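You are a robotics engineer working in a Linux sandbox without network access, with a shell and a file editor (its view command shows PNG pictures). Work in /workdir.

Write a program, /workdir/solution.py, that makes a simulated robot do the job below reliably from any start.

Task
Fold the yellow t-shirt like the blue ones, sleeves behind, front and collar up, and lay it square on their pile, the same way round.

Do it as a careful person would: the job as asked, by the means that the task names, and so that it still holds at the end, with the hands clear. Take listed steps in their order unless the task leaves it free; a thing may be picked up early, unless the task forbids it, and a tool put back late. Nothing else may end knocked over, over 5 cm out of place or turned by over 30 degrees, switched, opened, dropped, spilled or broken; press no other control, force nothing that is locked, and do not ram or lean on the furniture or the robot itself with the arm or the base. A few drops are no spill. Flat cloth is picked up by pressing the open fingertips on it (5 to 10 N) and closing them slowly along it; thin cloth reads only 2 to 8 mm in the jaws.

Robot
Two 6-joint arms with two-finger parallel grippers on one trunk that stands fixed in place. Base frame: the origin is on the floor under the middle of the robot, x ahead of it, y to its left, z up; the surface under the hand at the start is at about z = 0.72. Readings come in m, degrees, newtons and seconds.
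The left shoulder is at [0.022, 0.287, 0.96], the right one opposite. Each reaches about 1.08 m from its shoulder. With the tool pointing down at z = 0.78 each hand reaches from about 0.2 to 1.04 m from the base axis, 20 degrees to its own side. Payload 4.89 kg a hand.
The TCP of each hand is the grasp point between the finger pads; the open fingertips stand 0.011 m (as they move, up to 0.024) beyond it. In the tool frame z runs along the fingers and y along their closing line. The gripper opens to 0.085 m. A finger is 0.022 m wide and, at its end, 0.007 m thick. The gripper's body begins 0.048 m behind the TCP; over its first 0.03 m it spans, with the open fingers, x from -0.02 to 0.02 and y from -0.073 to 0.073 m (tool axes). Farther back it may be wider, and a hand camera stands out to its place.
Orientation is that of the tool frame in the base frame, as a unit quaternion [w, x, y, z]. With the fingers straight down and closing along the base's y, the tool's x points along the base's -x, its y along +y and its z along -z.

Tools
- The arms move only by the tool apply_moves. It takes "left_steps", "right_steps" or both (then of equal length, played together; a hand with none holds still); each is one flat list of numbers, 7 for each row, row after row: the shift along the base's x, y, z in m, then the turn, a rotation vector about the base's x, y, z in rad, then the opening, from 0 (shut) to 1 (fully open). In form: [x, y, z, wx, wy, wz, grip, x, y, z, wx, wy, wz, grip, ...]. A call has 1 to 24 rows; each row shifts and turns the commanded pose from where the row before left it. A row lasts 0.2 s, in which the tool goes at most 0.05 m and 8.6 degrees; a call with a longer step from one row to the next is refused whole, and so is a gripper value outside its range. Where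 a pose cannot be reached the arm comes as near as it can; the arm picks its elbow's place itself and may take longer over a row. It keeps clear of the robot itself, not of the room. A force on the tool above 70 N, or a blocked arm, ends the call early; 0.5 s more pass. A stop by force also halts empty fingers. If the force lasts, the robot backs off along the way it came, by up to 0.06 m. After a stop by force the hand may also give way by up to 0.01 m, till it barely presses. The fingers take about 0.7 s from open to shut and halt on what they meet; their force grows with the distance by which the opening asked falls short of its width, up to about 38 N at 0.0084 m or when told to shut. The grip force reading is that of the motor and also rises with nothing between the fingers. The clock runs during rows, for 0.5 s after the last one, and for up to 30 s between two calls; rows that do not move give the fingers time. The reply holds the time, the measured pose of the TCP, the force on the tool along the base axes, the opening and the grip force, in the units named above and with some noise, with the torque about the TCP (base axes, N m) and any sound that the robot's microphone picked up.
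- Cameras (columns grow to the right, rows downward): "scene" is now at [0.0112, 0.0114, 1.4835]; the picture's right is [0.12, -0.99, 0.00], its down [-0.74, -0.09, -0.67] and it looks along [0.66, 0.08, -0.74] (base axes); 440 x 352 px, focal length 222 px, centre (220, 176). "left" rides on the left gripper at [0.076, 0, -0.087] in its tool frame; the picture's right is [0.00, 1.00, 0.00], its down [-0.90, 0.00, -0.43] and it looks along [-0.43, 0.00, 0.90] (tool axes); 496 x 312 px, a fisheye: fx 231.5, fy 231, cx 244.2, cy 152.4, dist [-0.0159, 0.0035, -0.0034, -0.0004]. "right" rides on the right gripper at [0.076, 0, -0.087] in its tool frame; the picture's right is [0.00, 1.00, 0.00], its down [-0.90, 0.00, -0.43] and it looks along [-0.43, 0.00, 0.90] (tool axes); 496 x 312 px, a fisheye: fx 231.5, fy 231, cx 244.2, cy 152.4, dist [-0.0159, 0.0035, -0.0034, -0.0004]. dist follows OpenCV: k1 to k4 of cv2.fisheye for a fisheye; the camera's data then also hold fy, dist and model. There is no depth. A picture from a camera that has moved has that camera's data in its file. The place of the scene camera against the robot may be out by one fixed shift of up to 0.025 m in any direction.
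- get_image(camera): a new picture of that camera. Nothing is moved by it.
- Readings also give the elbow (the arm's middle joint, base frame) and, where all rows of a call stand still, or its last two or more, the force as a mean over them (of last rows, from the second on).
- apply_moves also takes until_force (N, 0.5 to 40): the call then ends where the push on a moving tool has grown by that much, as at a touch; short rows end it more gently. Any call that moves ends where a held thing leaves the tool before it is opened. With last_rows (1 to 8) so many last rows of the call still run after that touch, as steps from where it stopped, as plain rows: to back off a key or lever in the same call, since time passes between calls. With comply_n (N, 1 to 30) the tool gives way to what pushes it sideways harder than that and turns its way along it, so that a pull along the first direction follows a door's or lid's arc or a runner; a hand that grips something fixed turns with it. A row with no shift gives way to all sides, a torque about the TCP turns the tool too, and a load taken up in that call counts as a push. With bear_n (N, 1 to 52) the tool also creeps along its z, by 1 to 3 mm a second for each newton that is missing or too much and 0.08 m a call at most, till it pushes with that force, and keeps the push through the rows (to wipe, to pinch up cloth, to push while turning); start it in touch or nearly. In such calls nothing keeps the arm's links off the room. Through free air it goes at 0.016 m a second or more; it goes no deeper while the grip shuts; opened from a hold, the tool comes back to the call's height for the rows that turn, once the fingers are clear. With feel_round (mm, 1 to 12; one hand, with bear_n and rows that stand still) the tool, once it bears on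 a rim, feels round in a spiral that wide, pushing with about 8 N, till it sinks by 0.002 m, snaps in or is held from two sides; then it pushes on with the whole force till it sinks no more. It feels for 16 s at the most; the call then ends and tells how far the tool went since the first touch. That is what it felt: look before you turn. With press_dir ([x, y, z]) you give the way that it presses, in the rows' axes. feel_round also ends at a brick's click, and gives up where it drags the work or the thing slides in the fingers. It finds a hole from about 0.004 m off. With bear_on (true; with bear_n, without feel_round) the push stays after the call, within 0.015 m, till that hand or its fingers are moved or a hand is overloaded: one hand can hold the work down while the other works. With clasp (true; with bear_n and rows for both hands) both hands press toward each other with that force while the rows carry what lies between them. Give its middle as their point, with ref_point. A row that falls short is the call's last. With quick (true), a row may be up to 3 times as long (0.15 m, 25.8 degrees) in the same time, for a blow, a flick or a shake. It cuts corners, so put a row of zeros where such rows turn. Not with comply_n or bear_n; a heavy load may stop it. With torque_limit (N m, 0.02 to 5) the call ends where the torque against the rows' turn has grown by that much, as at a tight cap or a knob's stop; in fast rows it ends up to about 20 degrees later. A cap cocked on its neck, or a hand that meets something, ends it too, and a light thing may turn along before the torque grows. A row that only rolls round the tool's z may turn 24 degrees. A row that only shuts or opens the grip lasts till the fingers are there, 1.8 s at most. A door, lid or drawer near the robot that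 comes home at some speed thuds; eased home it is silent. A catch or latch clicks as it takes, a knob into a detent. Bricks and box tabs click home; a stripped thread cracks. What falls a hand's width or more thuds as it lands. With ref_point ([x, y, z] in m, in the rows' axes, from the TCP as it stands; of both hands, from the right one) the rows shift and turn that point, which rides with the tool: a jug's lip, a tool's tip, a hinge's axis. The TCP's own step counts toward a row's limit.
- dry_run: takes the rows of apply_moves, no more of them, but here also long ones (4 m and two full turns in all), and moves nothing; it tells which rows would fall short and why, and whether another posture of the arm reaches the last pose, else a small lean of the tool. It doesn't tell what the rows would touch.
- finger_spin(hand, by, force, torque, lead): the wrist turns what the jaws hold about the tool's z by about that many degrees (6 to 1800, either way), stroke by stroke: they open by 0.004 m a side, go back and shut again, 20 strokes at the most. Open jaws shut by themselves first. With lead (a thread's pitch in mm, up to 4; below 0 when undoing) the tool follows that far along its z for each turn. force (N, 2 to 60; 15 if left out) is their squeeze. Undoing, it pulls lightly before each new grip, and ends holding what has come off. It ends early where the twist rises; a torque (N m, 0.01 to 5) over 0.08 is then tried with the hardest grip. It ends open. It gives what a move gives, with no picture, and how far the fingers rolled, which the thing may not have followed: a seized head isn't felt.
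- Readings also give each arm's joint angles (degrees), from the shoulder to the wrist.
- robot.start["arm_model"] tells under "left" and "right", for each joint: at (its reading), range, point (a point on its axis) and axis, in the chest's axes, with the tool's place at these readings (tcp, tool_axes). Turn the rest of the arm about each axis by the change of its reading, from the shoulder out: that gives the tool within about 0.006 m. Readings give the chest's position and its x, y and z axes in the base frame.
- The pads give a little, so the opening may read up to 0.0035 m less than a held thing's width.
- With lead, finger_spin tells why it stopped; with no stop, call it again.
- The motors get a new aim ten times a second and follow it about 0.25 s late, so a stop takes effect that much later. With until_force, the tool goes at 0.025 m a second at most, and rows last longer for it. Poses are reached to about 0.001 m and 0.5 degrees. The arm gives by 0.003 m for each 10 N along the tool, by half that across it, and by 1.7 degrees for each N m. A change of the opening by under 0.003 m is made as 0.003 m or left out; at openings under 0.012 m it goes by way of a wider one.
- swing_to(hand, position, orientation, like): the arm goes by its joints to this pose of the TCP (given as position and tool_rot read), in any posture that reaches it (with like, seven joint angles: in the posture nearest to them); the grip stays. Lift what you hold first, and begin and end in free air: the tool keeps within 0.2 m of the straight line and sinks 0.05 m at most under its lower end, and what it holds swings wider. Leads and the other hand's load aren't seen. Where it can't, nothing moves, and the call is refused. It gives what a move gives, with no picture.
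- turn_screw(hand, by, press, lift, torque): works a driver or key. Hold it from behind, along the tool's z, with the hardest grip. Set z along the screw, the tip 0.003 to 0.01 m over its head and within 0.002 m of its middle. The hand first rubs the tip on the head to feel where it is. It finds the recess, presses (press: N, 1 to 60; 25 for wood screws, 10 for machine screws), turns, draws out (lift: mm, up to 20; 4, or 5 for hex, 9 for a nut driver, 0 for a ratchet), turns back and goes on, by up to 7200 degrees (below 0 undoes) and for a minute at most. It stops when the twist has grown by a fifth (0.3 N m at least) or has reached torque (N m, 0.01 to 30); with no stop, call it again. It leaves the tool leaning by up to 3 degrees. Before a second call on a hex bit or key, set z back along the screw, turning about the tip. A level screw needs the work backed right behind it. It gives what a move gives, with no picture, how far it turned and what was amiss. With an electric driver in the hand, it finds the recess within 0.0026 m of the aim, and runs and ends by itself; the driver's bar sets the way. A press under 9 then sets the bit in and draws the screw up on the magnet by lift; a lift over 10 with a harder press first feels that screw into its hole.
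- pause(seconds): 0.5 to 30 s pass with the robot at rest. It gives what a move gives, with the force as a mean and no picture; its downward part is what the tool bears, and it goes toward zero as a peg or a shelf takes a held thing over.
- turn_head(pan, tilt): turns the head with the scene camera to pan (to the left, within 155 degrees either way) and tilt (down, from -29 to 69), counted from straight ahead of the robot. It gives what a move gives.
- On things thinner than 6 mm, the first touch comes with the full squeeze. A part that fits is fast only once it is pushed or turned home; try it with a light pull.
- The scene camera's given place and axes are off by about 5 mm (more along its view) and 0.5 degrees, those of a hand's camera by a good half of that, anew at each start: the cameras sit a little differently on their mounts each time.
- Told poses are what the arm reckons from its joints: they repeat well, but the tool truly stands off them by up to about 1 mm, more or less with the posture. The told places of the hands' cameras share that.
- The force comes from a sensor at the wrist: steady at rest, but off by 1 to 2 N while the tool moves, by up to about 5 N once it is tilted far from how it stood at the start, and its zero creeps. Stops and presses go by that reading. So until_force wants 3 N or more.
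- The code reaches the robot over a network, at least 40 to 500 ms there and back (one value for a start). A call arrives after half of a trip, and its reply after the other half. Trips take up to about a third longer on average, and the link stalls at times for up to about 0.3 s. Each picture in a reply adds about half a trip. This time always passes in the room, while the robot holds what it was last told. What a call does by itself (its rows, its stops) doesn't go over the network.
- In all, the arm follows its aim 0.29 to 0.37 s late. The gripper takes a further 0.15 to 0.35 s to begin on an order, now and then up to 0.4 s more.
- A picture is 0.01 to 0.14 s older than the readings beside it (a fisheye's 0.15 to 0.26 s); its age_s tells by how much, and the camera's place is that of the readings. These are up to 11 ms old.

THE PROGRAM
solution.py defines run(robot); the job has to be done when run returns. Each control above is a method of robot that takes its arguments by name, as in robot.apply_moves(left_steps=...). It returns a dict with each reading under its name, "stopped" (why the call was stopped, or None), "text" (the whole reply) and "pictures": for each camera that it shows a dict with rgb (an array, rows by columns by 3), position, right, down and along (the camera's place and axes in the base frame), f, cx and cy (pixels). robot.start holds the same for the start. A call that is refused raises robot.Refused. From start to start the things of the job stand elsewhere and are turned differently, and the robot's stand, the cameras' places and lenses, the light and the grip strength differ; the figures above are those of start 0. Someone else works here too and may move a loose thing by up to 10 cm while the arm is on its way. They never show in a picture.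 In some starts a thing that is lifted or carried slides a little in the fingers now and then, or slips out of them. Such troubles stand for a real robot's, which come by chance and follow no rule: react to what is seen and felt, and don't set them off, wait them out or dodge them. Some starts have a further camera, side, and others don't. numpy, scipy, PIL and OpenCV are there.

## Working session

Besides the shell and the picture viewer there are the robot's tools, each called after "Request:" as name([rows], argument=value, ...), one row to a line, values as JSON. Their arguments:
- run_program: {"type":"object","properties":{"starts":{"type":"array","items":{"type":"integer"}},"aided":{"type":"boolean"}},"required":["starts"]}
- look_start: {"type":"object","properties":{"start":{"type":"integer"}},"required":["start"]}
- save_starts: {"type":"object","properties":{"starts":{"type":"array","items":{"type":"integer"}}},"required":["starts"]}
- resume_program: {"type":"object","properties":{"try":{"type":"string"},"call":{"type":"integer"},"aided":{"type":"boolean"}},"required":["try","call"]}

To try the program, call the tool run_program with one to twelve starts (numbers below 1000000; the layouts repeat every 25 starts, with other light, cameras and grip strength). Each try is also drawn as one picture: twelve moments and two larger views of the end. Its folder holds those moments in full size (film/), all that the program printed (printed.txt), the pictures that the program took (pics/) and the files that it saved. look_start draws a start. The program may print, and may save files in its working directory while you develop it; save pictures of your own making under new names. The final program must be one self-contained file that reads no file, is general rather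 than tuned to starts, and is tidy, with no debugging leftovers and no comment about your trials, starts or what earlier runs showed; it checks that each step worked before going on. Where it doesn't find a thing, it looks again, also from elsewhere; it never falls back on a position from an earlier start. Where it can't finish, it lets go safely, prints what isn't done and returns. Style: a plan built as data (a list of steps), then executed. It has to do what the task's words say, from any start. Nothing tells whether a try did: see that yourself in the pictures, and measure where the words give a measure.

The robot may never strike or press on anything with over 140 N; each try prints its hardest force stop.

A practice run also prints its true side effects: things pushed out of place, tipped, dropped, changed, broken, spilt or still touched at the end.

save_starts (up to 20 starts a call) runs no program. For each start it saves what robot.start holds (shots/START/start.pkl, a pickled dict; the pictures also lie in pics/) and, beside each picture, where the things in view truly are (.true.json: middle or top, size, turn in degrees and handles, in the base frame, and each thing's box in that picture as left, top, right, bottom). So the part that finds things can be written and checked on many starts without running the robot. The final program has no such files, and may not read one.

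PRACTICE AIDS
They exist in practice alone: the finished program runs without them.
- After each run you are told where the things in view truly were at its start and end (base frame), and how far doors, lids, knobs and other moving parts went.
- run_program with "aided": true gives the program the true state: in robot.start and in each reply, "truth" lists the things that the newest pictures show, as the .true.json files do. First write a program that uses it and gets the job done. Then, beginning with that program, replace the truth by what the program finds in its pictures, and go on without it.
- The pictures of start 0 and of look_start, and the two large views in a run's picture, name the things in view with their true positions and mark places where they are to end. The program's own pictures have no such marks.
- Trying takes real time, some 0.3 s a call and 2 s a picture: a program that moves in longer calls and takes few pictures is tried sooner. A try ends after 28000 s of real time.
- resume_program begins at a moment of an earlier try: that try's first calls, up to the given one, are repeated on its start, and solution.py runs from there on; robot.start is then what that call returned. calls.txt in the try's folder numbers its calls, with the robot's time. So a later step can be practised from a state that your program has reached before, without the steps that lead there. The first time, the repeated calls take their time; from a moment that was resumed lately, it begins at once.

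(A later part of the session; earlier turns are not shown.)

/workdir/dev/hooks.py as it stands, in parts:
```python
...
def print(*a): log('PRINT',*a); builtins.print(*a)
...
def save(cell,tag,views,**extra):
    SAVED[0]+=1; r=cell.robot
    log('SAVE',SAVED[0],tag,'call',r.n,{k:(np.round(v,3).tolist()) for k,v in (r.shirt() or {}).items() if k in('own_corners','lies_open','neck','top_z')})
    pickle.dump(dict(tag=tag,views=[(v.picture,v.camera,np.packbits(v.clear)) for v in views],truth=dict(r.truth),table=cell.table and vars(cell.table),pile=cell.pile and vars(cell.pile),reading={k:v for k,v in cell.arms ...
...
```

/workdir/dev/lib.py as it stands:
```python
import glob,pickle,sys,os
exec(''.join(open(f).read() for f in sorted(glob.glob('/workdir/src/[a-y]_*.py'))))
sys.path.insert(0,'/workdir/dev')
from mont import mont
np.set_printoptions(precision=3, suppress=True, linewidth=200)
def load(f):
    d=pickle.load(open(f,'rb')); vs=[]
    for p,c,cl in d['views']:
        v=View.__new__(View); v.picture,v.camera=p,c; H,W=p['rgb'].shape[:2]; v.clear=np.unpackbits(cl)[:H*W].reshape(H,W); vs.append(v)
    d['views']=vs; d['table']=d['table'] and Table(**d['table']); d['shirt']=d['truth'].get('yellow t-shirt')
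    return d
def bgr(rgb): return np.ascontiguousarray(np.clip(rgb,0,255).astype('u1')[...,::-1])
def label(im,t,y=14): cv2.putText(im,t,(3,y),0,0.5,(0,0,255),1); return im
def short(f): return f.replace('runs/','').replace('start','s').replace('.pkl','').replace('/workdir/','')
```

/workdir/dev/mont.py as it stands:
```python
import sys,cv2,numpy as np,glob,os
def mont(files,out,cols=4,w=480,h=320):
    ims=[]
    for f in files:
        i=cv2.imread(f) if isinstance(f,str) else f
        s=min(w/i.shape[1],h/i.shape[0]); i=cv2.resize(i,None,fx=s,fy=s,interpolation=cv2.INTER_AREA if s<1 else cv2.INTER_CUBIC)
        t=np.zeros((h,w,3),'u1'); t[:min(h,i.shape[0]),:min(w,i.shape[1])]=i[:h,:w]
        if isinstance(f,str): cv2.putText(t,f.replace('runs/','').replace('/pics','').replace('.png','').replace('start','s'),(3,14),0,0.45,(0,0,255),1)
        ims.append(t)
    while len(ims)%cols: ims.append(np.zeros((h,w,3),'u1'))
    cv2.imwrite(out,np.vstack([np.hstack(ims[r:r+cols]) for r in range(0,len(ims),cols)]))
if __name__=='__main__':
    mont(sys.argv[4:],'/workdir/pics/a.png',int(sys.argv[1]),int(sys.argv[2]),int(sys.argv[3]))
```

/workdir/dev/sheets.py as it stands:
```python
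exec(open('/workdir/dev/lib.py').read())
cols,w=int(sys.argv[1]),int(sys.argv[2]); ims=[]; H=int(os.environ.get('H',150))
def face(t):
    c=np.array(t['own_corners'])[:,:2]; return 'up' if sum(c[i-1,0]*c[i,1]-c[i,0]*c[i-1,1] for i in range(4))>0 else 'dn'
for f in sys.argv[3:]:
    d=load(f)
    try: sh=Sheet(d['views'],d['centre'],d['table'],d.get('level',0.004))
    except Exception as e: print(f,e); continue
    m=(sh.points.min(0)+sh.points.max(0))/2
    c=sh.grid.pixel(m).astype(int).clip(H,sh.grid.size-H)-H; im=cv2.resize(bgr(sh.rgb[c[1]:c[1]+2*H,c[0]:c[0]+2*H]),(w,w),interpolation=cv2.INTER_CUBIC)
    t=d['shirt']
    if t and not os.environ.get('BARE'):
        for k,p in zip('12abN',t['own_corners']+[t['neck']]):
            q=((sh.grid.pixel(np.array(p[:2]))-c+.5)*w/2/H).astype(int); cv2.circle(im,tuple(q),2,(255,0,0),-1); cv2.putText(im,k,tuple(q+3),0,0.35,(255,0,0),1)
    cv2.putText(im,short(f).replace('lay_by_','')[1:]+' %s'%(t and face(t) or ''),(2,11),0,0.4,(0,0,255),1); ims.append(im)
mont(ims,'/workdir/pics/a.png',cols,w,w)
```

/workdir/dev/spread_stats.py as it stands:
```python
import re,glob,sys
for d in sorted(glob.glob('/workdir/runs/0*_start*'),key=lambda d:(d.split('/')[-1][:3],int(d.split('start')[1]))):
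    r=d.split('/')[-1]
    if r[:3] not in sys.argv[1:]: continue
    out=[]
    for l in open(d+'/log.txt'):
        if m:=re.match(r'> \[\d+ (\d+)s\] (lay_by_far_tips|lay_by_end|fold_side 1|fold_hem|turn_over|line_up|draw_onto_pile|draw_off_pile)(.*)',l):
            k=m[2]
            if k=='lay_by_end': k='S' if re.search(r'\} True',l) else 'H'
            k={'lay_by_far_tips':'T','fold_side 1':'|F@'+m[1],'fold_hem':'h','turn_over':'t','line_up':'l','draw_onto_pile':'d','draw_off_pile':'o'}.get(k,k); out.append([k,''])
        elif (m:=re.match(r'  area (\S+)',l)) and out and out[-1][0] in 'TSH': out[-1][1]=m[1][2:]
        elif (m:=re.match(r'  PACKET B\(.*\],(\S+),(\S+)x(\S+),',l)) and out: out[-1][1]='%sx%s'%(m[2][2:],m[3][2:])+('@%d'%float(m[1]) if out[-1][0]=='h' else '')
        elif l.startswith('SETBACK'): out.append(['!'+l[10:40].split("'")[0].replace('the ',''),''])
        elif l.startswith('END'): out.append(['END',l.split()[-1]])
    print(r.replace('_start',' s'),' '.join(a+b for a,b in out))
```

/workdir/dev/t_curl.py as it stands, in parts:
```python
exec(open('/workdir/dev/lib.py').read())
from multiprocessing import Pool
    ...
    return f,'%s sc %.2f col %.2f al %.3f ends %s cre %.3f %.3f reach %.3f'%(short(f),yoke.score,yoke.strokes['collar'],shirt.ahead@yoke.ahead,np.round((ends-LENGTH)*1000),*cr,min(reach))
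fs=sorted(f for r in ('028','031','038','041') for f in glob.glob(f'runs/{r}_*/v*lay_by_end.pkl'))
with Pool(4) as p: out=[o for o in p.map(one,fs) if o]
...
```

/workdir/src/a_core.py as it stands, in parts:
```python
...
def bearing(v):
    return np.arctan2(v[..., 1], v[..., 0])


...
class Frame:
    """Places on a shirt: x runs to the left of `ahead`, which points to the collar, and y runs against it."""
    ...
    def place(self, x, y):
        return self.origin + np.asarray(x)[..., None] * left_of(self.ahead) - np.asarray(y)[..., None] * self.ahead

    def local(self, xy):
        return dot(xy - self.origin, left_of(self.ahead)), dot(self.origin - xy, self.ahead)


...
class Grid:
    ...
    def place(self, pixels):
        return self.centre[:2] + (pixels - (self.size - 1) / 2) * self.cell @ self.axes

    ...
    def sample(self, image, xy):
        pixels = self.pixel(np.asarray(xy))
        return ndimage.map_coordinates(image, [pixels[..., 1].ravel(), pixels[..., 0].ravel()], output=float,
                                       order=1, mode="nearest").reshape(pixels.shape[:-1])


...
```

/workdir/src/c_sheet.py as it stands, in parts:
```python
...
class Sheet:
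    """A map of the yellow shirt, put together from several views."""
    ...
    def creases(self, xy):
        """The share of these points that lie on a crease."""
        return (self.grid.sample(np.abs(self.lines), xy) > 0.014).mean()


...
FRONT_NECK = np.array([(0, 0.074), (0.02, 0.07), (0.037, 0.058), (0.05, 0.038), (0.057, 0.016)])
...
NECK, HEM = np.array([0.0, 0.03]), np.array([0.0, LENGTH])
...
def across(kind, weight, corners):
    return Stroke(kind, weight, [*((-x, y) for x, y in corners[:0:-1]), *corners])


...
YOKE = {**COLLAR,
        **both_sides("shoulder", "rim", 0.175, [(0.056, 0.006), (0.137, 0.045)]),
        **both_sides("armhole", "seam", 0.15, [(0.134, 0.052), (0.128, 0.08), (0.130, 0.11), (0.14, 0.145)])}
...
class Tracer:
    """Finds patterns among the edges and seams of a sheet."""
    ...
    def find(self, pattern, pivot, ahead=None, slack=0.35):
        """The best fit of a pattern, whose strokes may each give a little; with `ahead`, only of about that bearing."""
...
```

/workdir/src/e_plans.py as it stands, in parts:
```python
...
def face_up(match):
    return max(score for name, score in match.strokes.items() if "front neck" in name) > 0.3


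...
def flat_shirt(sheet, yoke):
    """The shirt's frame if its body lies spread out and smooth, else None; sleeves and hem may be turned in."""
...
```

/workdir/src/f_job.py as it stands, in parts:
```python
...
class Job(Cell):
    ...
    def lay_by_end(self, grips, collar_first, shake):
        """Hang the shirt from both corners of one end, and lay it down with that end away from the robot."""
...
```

```bash
cd /workdir; python3 dev/spread_stats.py 042 | cut -c1-260; cat > dev/folds.py <<'EOF'
import glob,sys,re
# rows of 7: the last lay, the side folds, the hem, the turn
rows=[]
for d in sys.argv[1:]:
    fs=sorted(glob.glob(f'runs/{d}/v*.pkl'))
    for i,f in enumerate(fs):
        if 'fold_side' in f and 'fold_side' not in fs[i-1]:
            r=[fs[i-1]]; j=i
            while j<len(fs) and re.search('fold_|turn_over',fs[j]): r.append(fs[j]); j+=1
            r=r[:7]; rows.append(r+[r[-1]]*(7-len(r)))
open('/tmp/folds.txt','w').write('\n'.join(' '.join(r) for r in rows)+'\n'); print(len(rows))
EOF
python3 dev/folds.py 042_start57 042_start82 042_start60 042_start85 042_start62 042_start87 042_start84 042_start59 042_start66 042_start86 042_start78 042_start71; H=140 python3 dev/sheets.py 7 220 $(sed -n '1,7p' /tmp/folds.txt)
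```

```text
042 s57 T107 H138 |F@97 h170x224@155 t203x238 l !shirt is not folded neatly T084 S128 H130 H137 S137 |F@340 h188x223@-17 t END422.3
042 s59 T088 S122 |F@108 h178x224@28 t191x240 l !shirt is not folded neatly T097 S129 H133 |F@318 h174x219@-160 t185x232 l END421.5
042 s60 T103 H128 |F@97 h185x236@163 t189x252 l !shirt is not folded neatly T104 S130 H136 |F@293 h184x226@167 t185x236 l !shirt is not folded neatly T051 END422.7
042 s62 T097 S131 |F@112 h182x216@-10 t180x233 l !shirt is not folded neatly T078 T092 S134 H134 H132 |F@381 END421.9
042 s66 T077 T095 S131 H134 |F@162 h172x229@-158 t183x240 l184x242 d191x250 END279.3
042 s71 T125 H142 |F@94 h174x214@-178 t176x221 l179x218 d191x226 END193.8
042 s78 T064 T073 T073 T074 T072 T068 T079 T066 T056 END420.5
042 s82 T107 H142 S135 |F@116 h180x216@-7 t184x232 l186x227 d190x225 END225.2
042 s84 T070 T115 H133 |F@139 h184x229@-155 t188x248 l192x249 d198x257 !shirt is not folded neatly o205x248 l !shirt is not folded neatly T077 S120 H139 |F@392 !side did not fold straight END421.3
042 s85 T087 S126 |F@110 h183x223@-15 t192x242 l !shirt is not folded neatly T074 S075 S061 T063 END421.2
042 s86 T052 T094 S130 |F@179 h177x209@-8 t184x239 l188x230 d192x232 END325.0
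042 s87 T100 H136 |F@114 h171x217@165 t185x227 l !shirt is not folded neatly T098 S129 H130 H133 |F@328 h186x219@174 t188x239 l !shirt is not folded neatly T END421.0
17
```

View /workdir/pics/a.png

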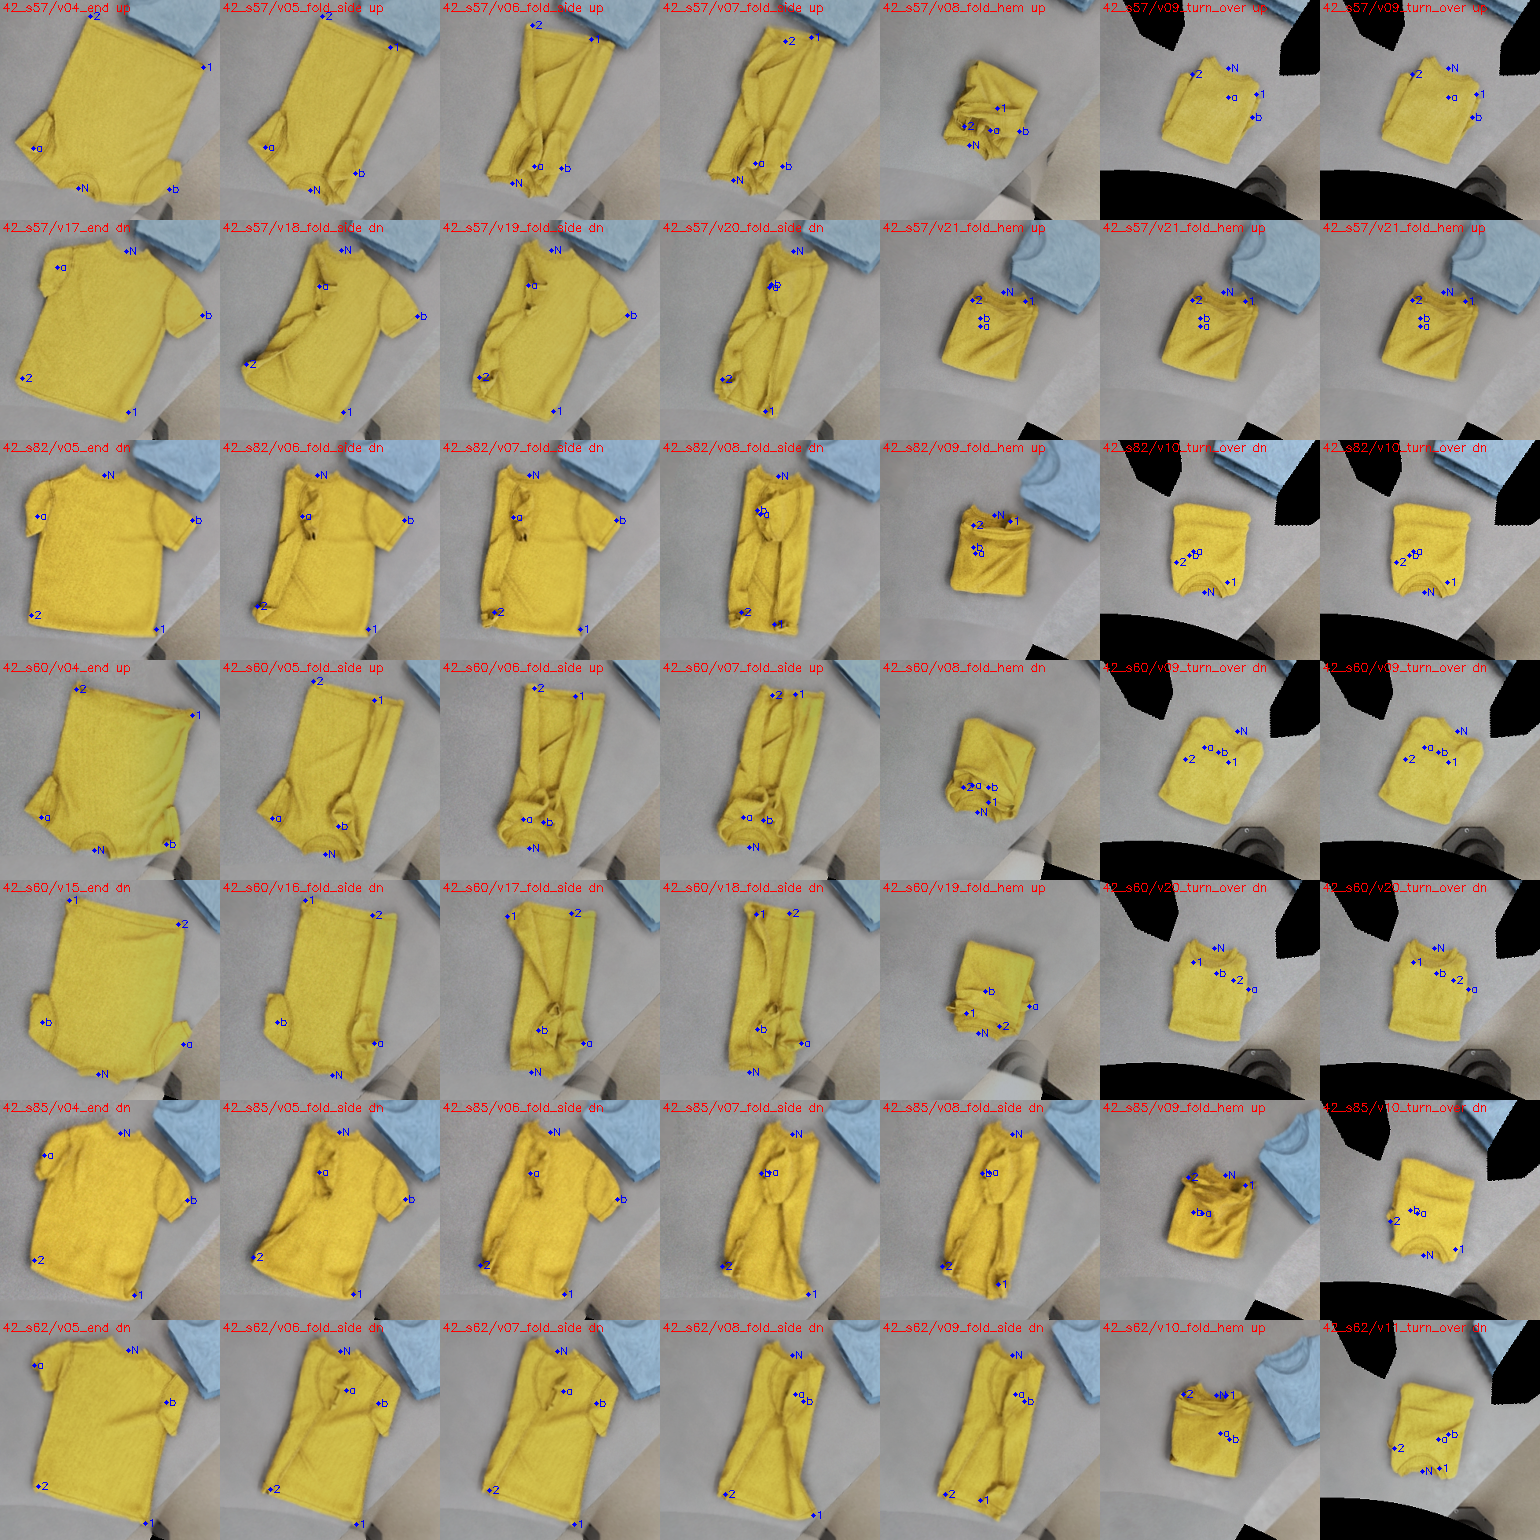

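```bash
cd /workdir && H=140 python3 dev/sheets.py 7 220 $(sed -n '9,15p' /tmp/folds.txt); for s in 57 60 87 84 59 62 85 66 86 82 71; do echo s$s; grep -B4 "fold_side 1 True" runs/042_start$s/log.txt | grep -E "find M|flat_shirt" | cut -c1-170; done
```

```text
s57
< find M([0.418 0.379],155,s0.78 colla0.79 back 0.64 front0.26 shoul0.86 shoul0.56 armho0.82 armho0.74)
< flat_shirt F([0.418 0.378],155.8)
< find M([0.842 0.273],-15,s0.74 colla0.69 back 0.45 front0.05 shoul0.77 shoul0.88 armho0.65 armho0.98)
< flat_shirt F([0.841 0.271],-19.3)
s60
< find M([0.405 0.437],165,s0.79 colla0.76 back 0.57 front0.15 shoul0.76 shoul0.84 armho0.69 armho0.97)
< flat_shirt F([0.405 0.437],165.5)
< find M([0.383 0.399],170,s0.83 colla0.82 back 0.79 front0.10 shoul0.67 shoul0.76 armho0.87 armho0.97)
< flat_shirt F([0.383 0.398],170.7)
s87
< find M([0.42  0.396],170,s0.84 colla0.87 back 0.57 front0.29 shoul0.92 shoul0.83 armho0.86 armho0.69)
< flat_shirt F([0.42  0.396],168.8)
< find M([0.398 0.37 ],170,s0.73 colla0.75 back 0.53 front0.02 shoul0.78 shoul0.69 armho0.74 armho0.92)
< flat_shirt F([0.398 0.37 ],170.3)
s84
< find M([ 0.514 -0.387],-155,s0.79 colla0.91 back 0.80 front0.13 shoul0.76 shoul0.73 armho0.58 armho0.77)
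< flat_shirt F([ 0.513 -0.386],-157.5)
< find M([ 0.509 -0.363],-160,s0.70 colla0.58 back 0.56 front0.02 shoul0.74 shoul0.76 armho0.78 armho0.79)
< flat_shirt F([ 0.508 -0.362],-160.8)
s59
< find M([ 0.942 -0.136],30,s0.76 colla0.72 back 0.77 front0.04 shoul0.69 shoul0.80 armho0.69 armho0.83)
< flat_shirt F([ 0.942 -0.135],31.4)
< find M([ 0.509 -0.355],-160,s0.81 colla0.87 back 0.68 front0.05 shoul0.90 shoul0.82 armho0.75 armho0.77)
< flat_shirt F([ 0.508 -0.353],-162.7)
s62
< find M([0.893 0.273],-20,s0.71 colla0.77 back 0.67 front0.04 shoul0.78 shoul0.62 armho0.65 armho0.73)
< flat_shirt F([0.894 0.276],-13.9)
< find M([0.413 0.445],160,s0.66 colla0.82 back 0.35 front0.08 shoul0.88 shoul0.53 armho0.94 armho0.38)
< flat_shirt F([0.413 0.444],162.1)
s85
< find M([0.885 0.319],-15,s0.72 colla0.69 back 0.57 front0.07 shoul0.86 shoul0.88 armho0.46 armho0.81)
< flat_shirt F([0.885 0.32 ],-14.4)
s66
< find M([ 0.511 -0.383],-160,s0.74 colla0.77 back 0.69 front0.04 shoul0.70 shoul0.81 armho0.95 armho0.49)
< flat_shirt F([ 0.511 -0.383],-158.8)
s86
< find M([1.025 0.071],-15,s0.69 colla0.85 back 0.47 front0.03 shoul0.63 shoul0.86 armho0.84 armho0.51)
< flat_shirt F([1.025 0.073],-12.1)
s82
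< find M([0.85  0.336],-5,s0.85 colla0.91 back 0.70 front0.04 shoul0.86 shoul0.89 armho0.78 armho0.98)
< flat_shirt F([0.85  0.336],-4.0)
s71
< find M([ 0.566 -0.032],-175,s0.66 colla0.87 back 0.49 front0.04 shoul0.32 shoul0.85 armho0.58 armho0.88)
< flat_shirt F([ 0.566 -0.031],-177.1)
```

View /workdir/pics/a.png

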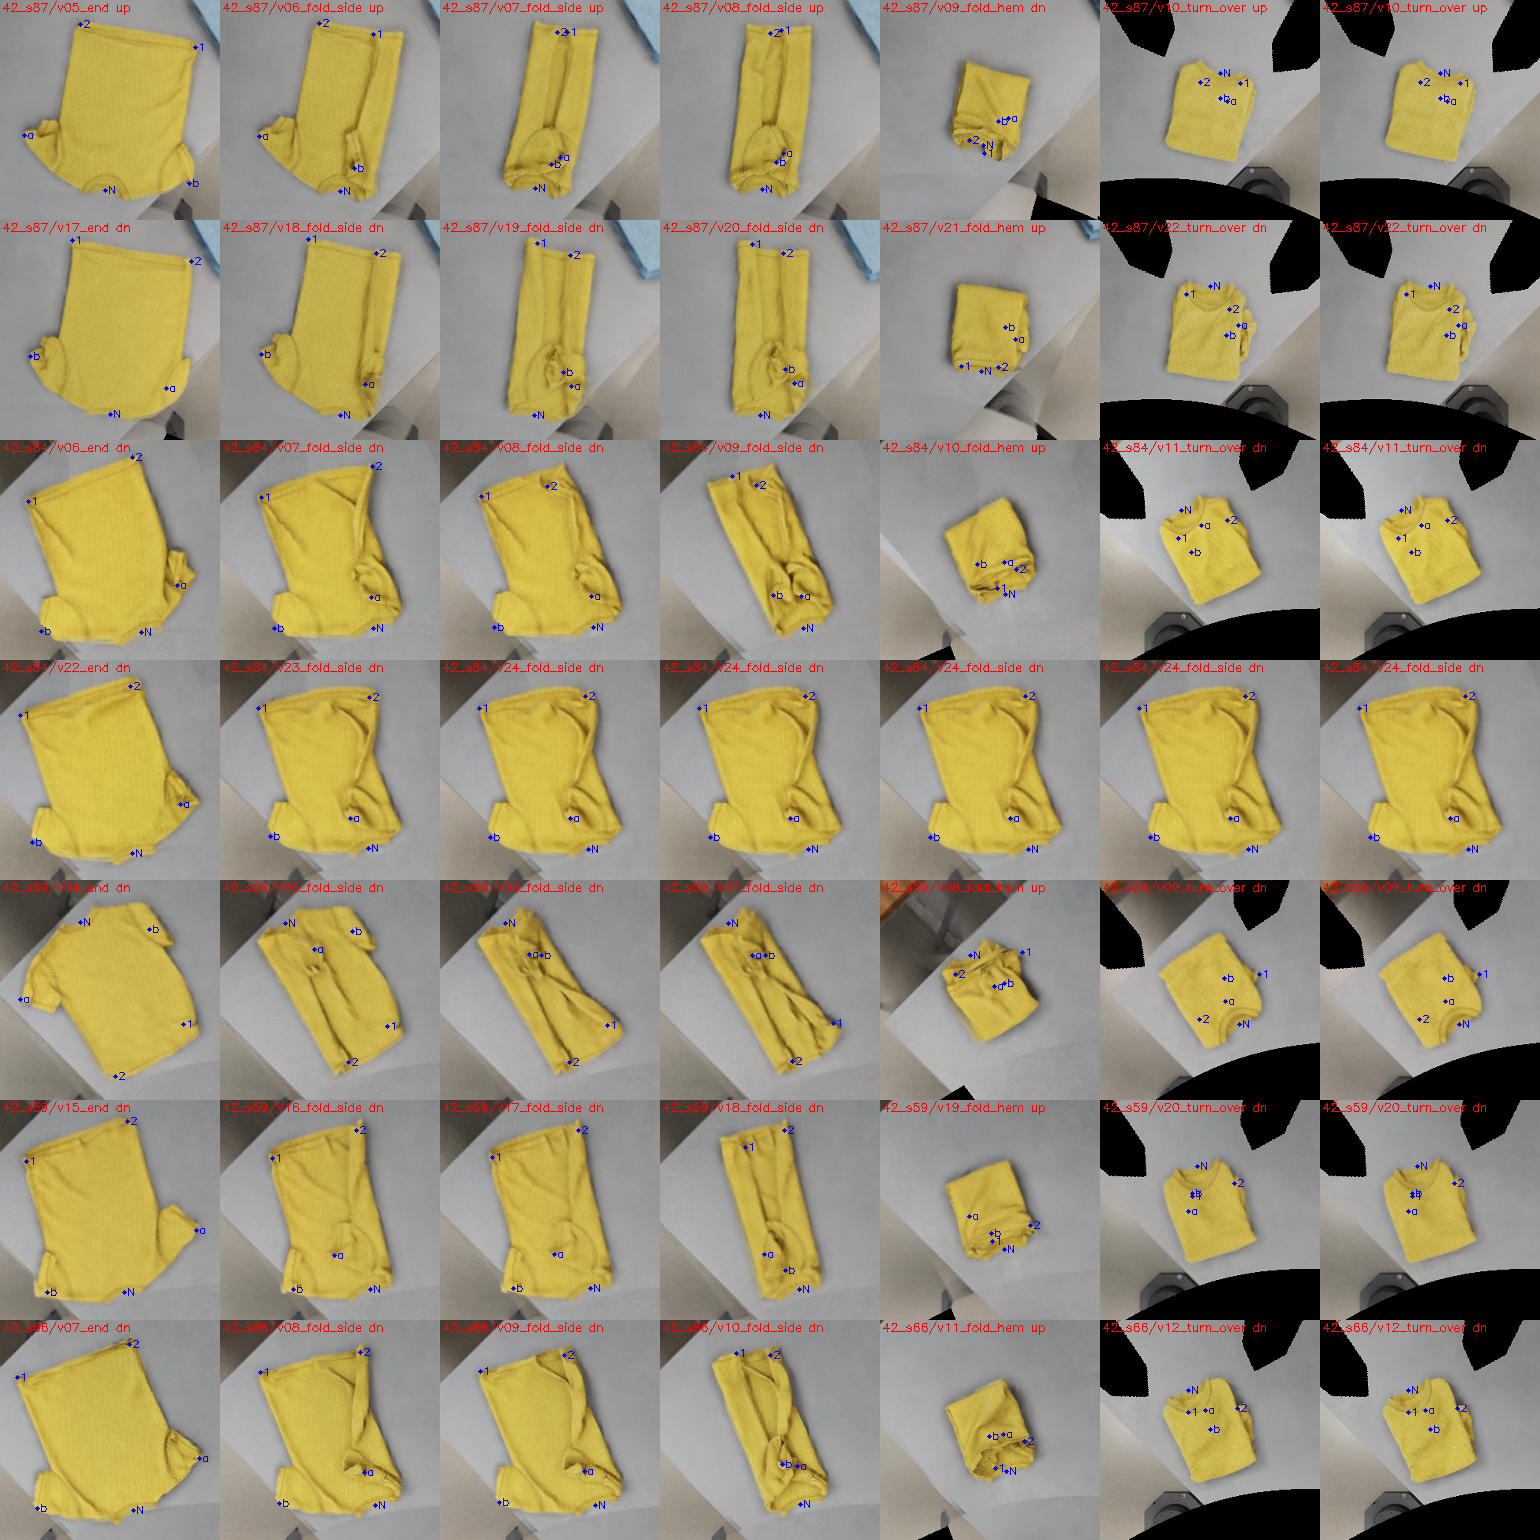

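```bash
cd /workdir && H=150 python3 dev/sheets.py 8 195 $(ls runs/042_start78/v*.pkl) $(ls runs/042_start85/v*.pkl | tail -n +11) $(ls runs/042_start86/v*.pkl | head -9); grep -E "SETBACK|pull_taut|REFUSED" runs/042_start78/log.txt runs/042_start85/log.txt | grep -v "^.*  [0-9]" | cut -c1-200 | head -20
```

```text
runs/042_start78/log.txt:< pull_taut Lay(end=[0.912 0.062] way=[1. 0.] run=0.347 hang=0.310 offsets={left:0.225 right:-0.225} splay=0. cost=0.085)
runs/042_start78/log.txt:< pull_taut Lay(end=[0.912 0.088] way=[1. 0.] run=0.347 hang=0.310 offsets={left:0.223 right:-0.223} splay=0. cost=0.116)
runs/042_start78/log.txt:< pull_taut Lay(end=[0.912 0.062] way=[1. 0.] run=0.347 hang=0.310 offsets={left:0.219 right:-0.219} splay=0. cost=0.086)
runs/042_start78/log.txt:< pull_taut Lay(end=[0.912 0.088] way=[1. 0.] run=0.347 hang=0.310 offsets={left:0.221 right:-0.221} splay=0. cost=0.128)
runs/042_start78/log.txt:< pull_taut Lay(end=[0.912 0.062] way=[1. 0.] run=0.347 hang=0.310 offsets={left:0.226 right:-0.226} splay=0. cost=0.083)
runs/042_start78/log.txt:< pull_taut Lay(end=[0.912 0.062] way=[1. 0.] run=0.347 hang=0.310 offsets={left:0.219 right:-0.219} splay=0. cost=0.131)
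runs/042_start78/log.txt:< pull_taut Lay(end=[0.912 0.062] way=[1. 0.] run=0.347 hang=0.310 offsets={left:0.202 right:-0.202} splay=0. cost=0.120)
runs/042_start78/log.txt:< pull_taut Lay(end=[0.912 0.062] way=[1. 0.] run=0.347 hang=0.310 offsets={left:0.201 right:-0.201} splay=0. cost=0.085)
runs/042_start85/log.txt:< pull_taut Lay(end=[0.762 0.463] way=[0.978 0.208] run=0.347 hang=0.310 offsets={left:0.246 right:-0.246} splay=0. cost=1.311)
runs/042_start85/log.txt:SETBACK ('the shirt is not folded neatly: it is not square',) ['run:2006', 'run:1908', 'wrapped:1963', 'line_up:1804', 'check_neat:1788']
runs/042_start85/log.txt:< pull_taut Lay(end=[0.762 0.463] way=[0.978 0.208] run=0.347 hang=0.310 offsets={left:0.231 right:-0.231} splay=0. cost=1.346)
```

View /workdir/pics/a.png

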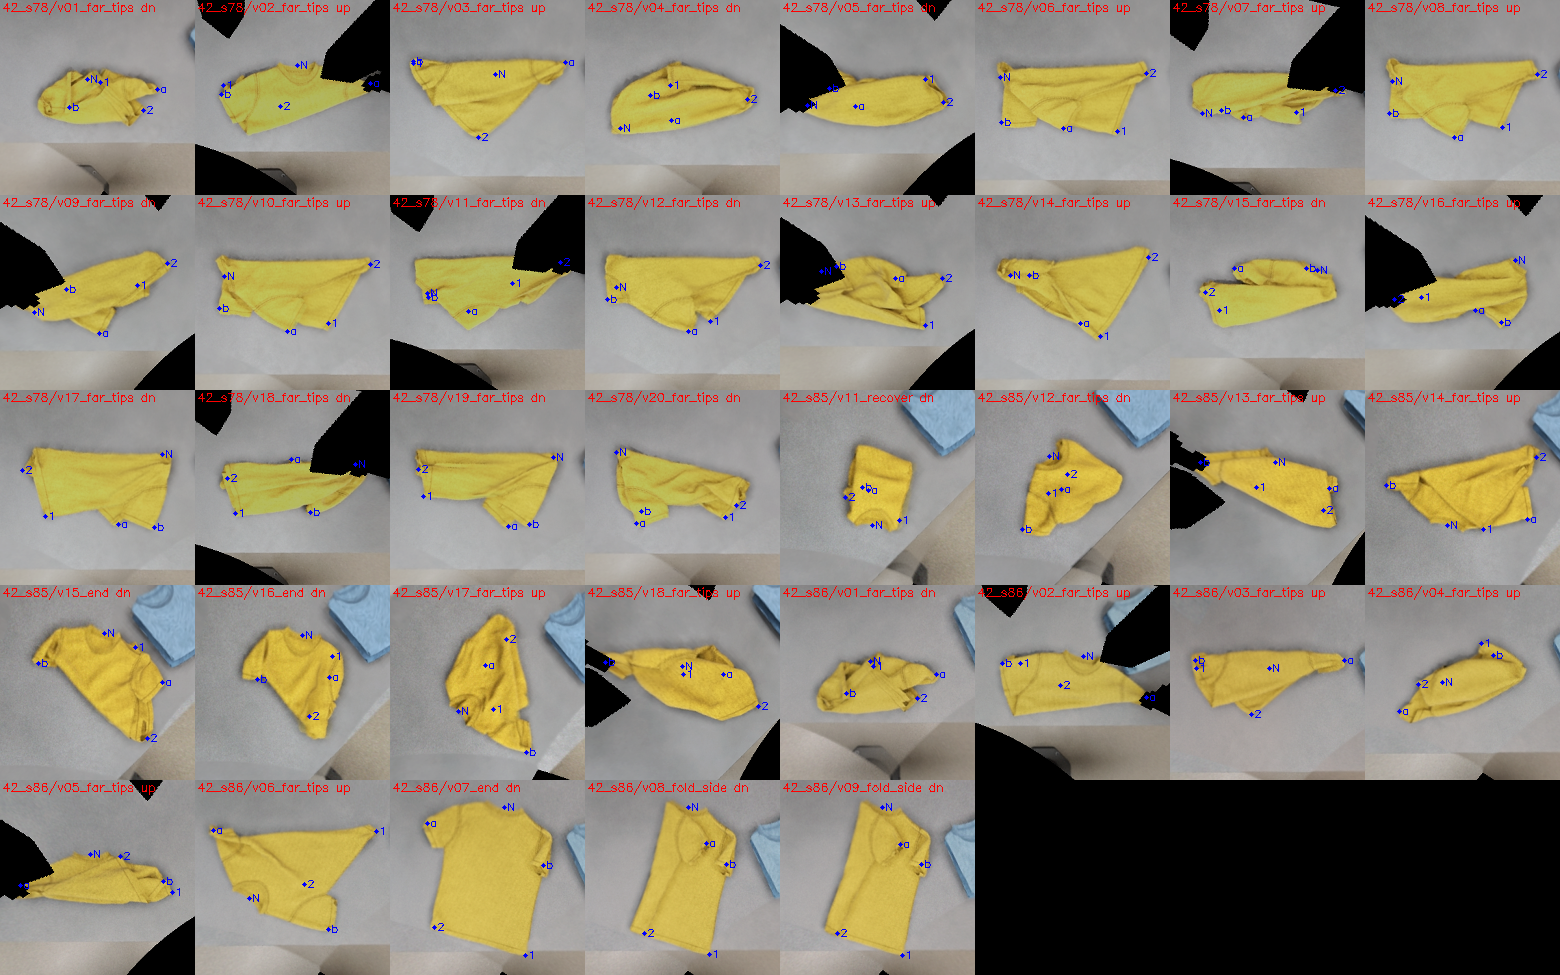

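```bash
cd /workdir && cat > dev/t_face.py <<'EOF'
exec(open('/workdir/dev/lib.py').read())
from multiprocessing import Pool
def face(t):
    c=np.array(t['own_corners'])[:,:2]; return 'up' if sum(c[i-1,0]*c[i,1]-c[i,0]*c[i-1,1] for i in range(4))>0 else 'dn'
DEP=(0.52,0.64,0.76,0.88,1.0)
PAT={**YOKE,**{("front neck",d):across("seam",0.0,FRONT_NECK*[1,d]) for d in DEP}}
def one(f):
    d=load(f)
    if not d['shirt']: return
    try: sheet=Sheet(d['views'],d['centre'],d['table'],d.get('level',0.004))
    except Exception: return
    if sheet.area<0.11: return
    yoke=Tracer(sheet).find(PAT,NECK)
    sh=flat_shirt(sheet,yoke)
    if not sh: return
    g=sh.place(*np.meshgrid(np.linspace(0.075,-0.075,150),np.linspace(-0.02,0.1,120)))
    crop=np.stack([sheet.grid.sample(sheet.rgb[...,k].astype('f4'),g) for k in range(3)],-1)
    inside=sh.place(*np.meshgrid(np.linspace(-0.035,0.035,20),np.linspace(0.04,0.08,20)))
    return f,face(d['shirt']),[yoke.strokes['front neck',x] for x in DEP],crop,sheet.creases(inside),np.degrees(bearing(sh.ahead))
fs=sorted(f for r in ('028','031','038','041','042') for f in glob.glob(f'runs/{r}_*/v*lay_by_end.pkl'))
with Pool(4) as p: out=[o for o in p.map(one,fs) if o]
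pickle.dump(out,open('/tmp/face.pkl','wb'))
up=sorted([o for o in out if o[1]=='up'],key=lambda o:max(o[2][2:])); dn=sorted([o for o in out if o[1]=='dn'],key=lambda o:-max(o[2][2:]))
print(len(up),len(dn))
for o in up[:14]+dn[:14]: print(short(o[0]),o[1],np.round(o[2],2),'cre %.2f'%o[4],'%.0f'%o[5])
mont([label(cv2.resize(bgr(o[3]),(210,168)),short(o[0])[:11]+o[1]) for o in up[:14]+dn[:14]],'pics/a.png',7,210,168)
EOF
OMP_NUM_THREADS=1 python3 dev/t_face.py
```

```text
33 66
031_s19/v07_lay_by_end up [0.11 0.18 0.17 0.24 0.28] cre 0.03 -177
038_s26/v04_lay_by_end up [0.11 0.22 0.44 0.5  0.62] cre 0.10 1
041_s46/v04_lay_by_end up [0.02 0.13 0.15 0.42 0.63] cre 0.07 -5
041_s37/v14_lay_by_end up [0.06 0.18 0.24 0.47 0.67] cre 0.04 -24
042_s66/v06_lay_by_end up [0.12 0.28 0.38 0.69 0.6 ] cre 0.03 28
028_s7/v04_lay_by_end up [0.4  0.18 0.51 0.71 0.65] cre 0.11 155
042_s57/v04_lay_by_end up [0.33 0.54 0.72 0.63 0.26] cre 0.06 156
042_s60/v04_lay_by_end up [0.25 0.63 0.74 0.59 0.15] cre 0.08 166
042_s57/v16_lay_by_end up [0.24 0.34 0.69 0.74 0.62] cre 0.06 152
028_s14/v04_lay_by_end up [0.13 0.13 0.28 0.63 0.75] cre 0.01 -4
042_s60/v14_lay_by_end up [0.02 0.16 0.29 0.76 0.71] cre 0.06 -22
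041_s44/v06_lay_by_end up [0.07 0.13 0.28 0.4  0.76] cre 0.03 1
042_s59/v14_lay_by_end up [0.17 0.47 0.69 0.77 0.63] cre 0.03 33
038_s35/v04_lay_by_end up [0.26 0.59 0.77 0.77 0.38] cre 0.13 167
042_s62/v20_lay_by_end dn [0.03 0.17 0.23 0.19 0.08] cre 0.01 162
042_s84/v06_lay_by_end dn [0.04 0.05 0.13 0.14 0.13] cre 0.00 -157
038_s35/v05_lay_by_end dn [0.55 0.04 0.05 0.03 0.12] cre 0.00 -9
041_s37/v05_lay_by_end dn [0.16 0.03 0.03 0.1  0.09] cre 0.00 -14
041_s53/v11_lay_by_end dn [0.06 0.11 0.1  0.06 0.06] cre 0.00 -179
041_s45/v04_lay_by_end dn [0.07 0.04 0.08 0.1  0.05] cre 0.00 -180
042_s60/v15_lay_by_end dn [0.19 0.03 0.09 0.05 0.1 ] cre 0.00 171
041_s41/v06_lay_by_end dn [0.03 0.16 0.09 0.08 0.08] cre 0.00 -155
038_s33/v04_lay_by_end dn [0.06 0.03 0.05 0.08 0.09] cre 0.00 -179
041_s61/v04_lay_by_end dn [ 0.21 -0.    0.04  0.06  0.09] cre 0.00 156
028_s13/v07_lay_by_end dn [0.06 0.04 0.06 0.09 0.04] cre 0.00 -179
038_s27/v05_lay_by_end dn [ 0.07 -0.   -0.    0.07  0.09] cre 0.00 -174
038_s42/v04_lay_by_end dn [ 0.04 -0.    0.03  0.09  0.07] cre 0.00 -177
041_s47/v17_lay_by_end dn [ 0.11 -0.01  0.04  0.09  0.08] cre 0.00 -180
```

View /workdir/pics/a.png

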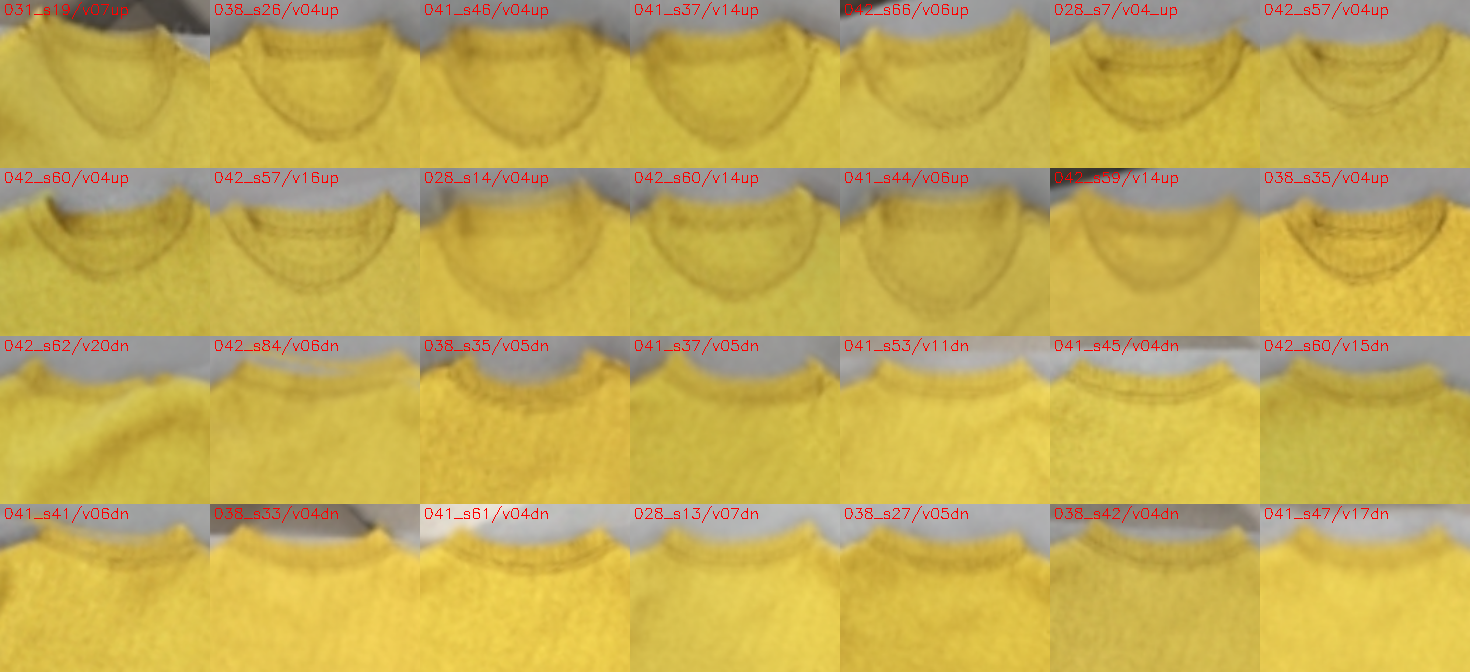

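```bash
cd /workdir && cat > dev/zoomhem.py <<'EOF'
exec(open('/workdir/dev/lib.py').read())
ims=[]
for f in sys.argv[1:]:
    d=load(f); sh=Sheet(d['views'],d['centre'],d['table'],d.get('level',0.004)); s=Frame(*map(np.array,d['state']['shirt'].values())) if d['state']['shirt'] and 'fold' in f else None
    if s is None:
        y=Tracer(sh).find(YOKE,NECK); s=flat_shirt(sh,y) or y
    g=s.place(*np.meshgrid(np.linspace(0.2,-0.2,380),np.linspace(0.14,0.46,304)))
    crop=np.stack([sh.grid.sample(sh.rgb[...,k].astype('f4'),g) for k in range(3)],-1)
    im=bgr((crop-np.array([110,90,0]))*1.9)
    for k,p in zip('12',d['shirt']['own_corners']):
        x,y=s.local(np.array(p[:2])); cv2.circle(im,(int((0.2-x)/0.4*380),int((y-0.14)/0.32*304)),3,(255,0,0),-1)
    ims.append(label(im,short(f)))
mont(ims,'pics/a.png',4,380,304)
EOF
R=runs; python3 dev/zoomhem.py $R/038_start34/v0[789]* $R/038_start34/v10* $R/041_start59/v0[4567]* $R/038_start35/v0[5678]* $R/041_start37/v0[5678]* $R/041_start45/v0[4567]*
```

```text
(no output)
```

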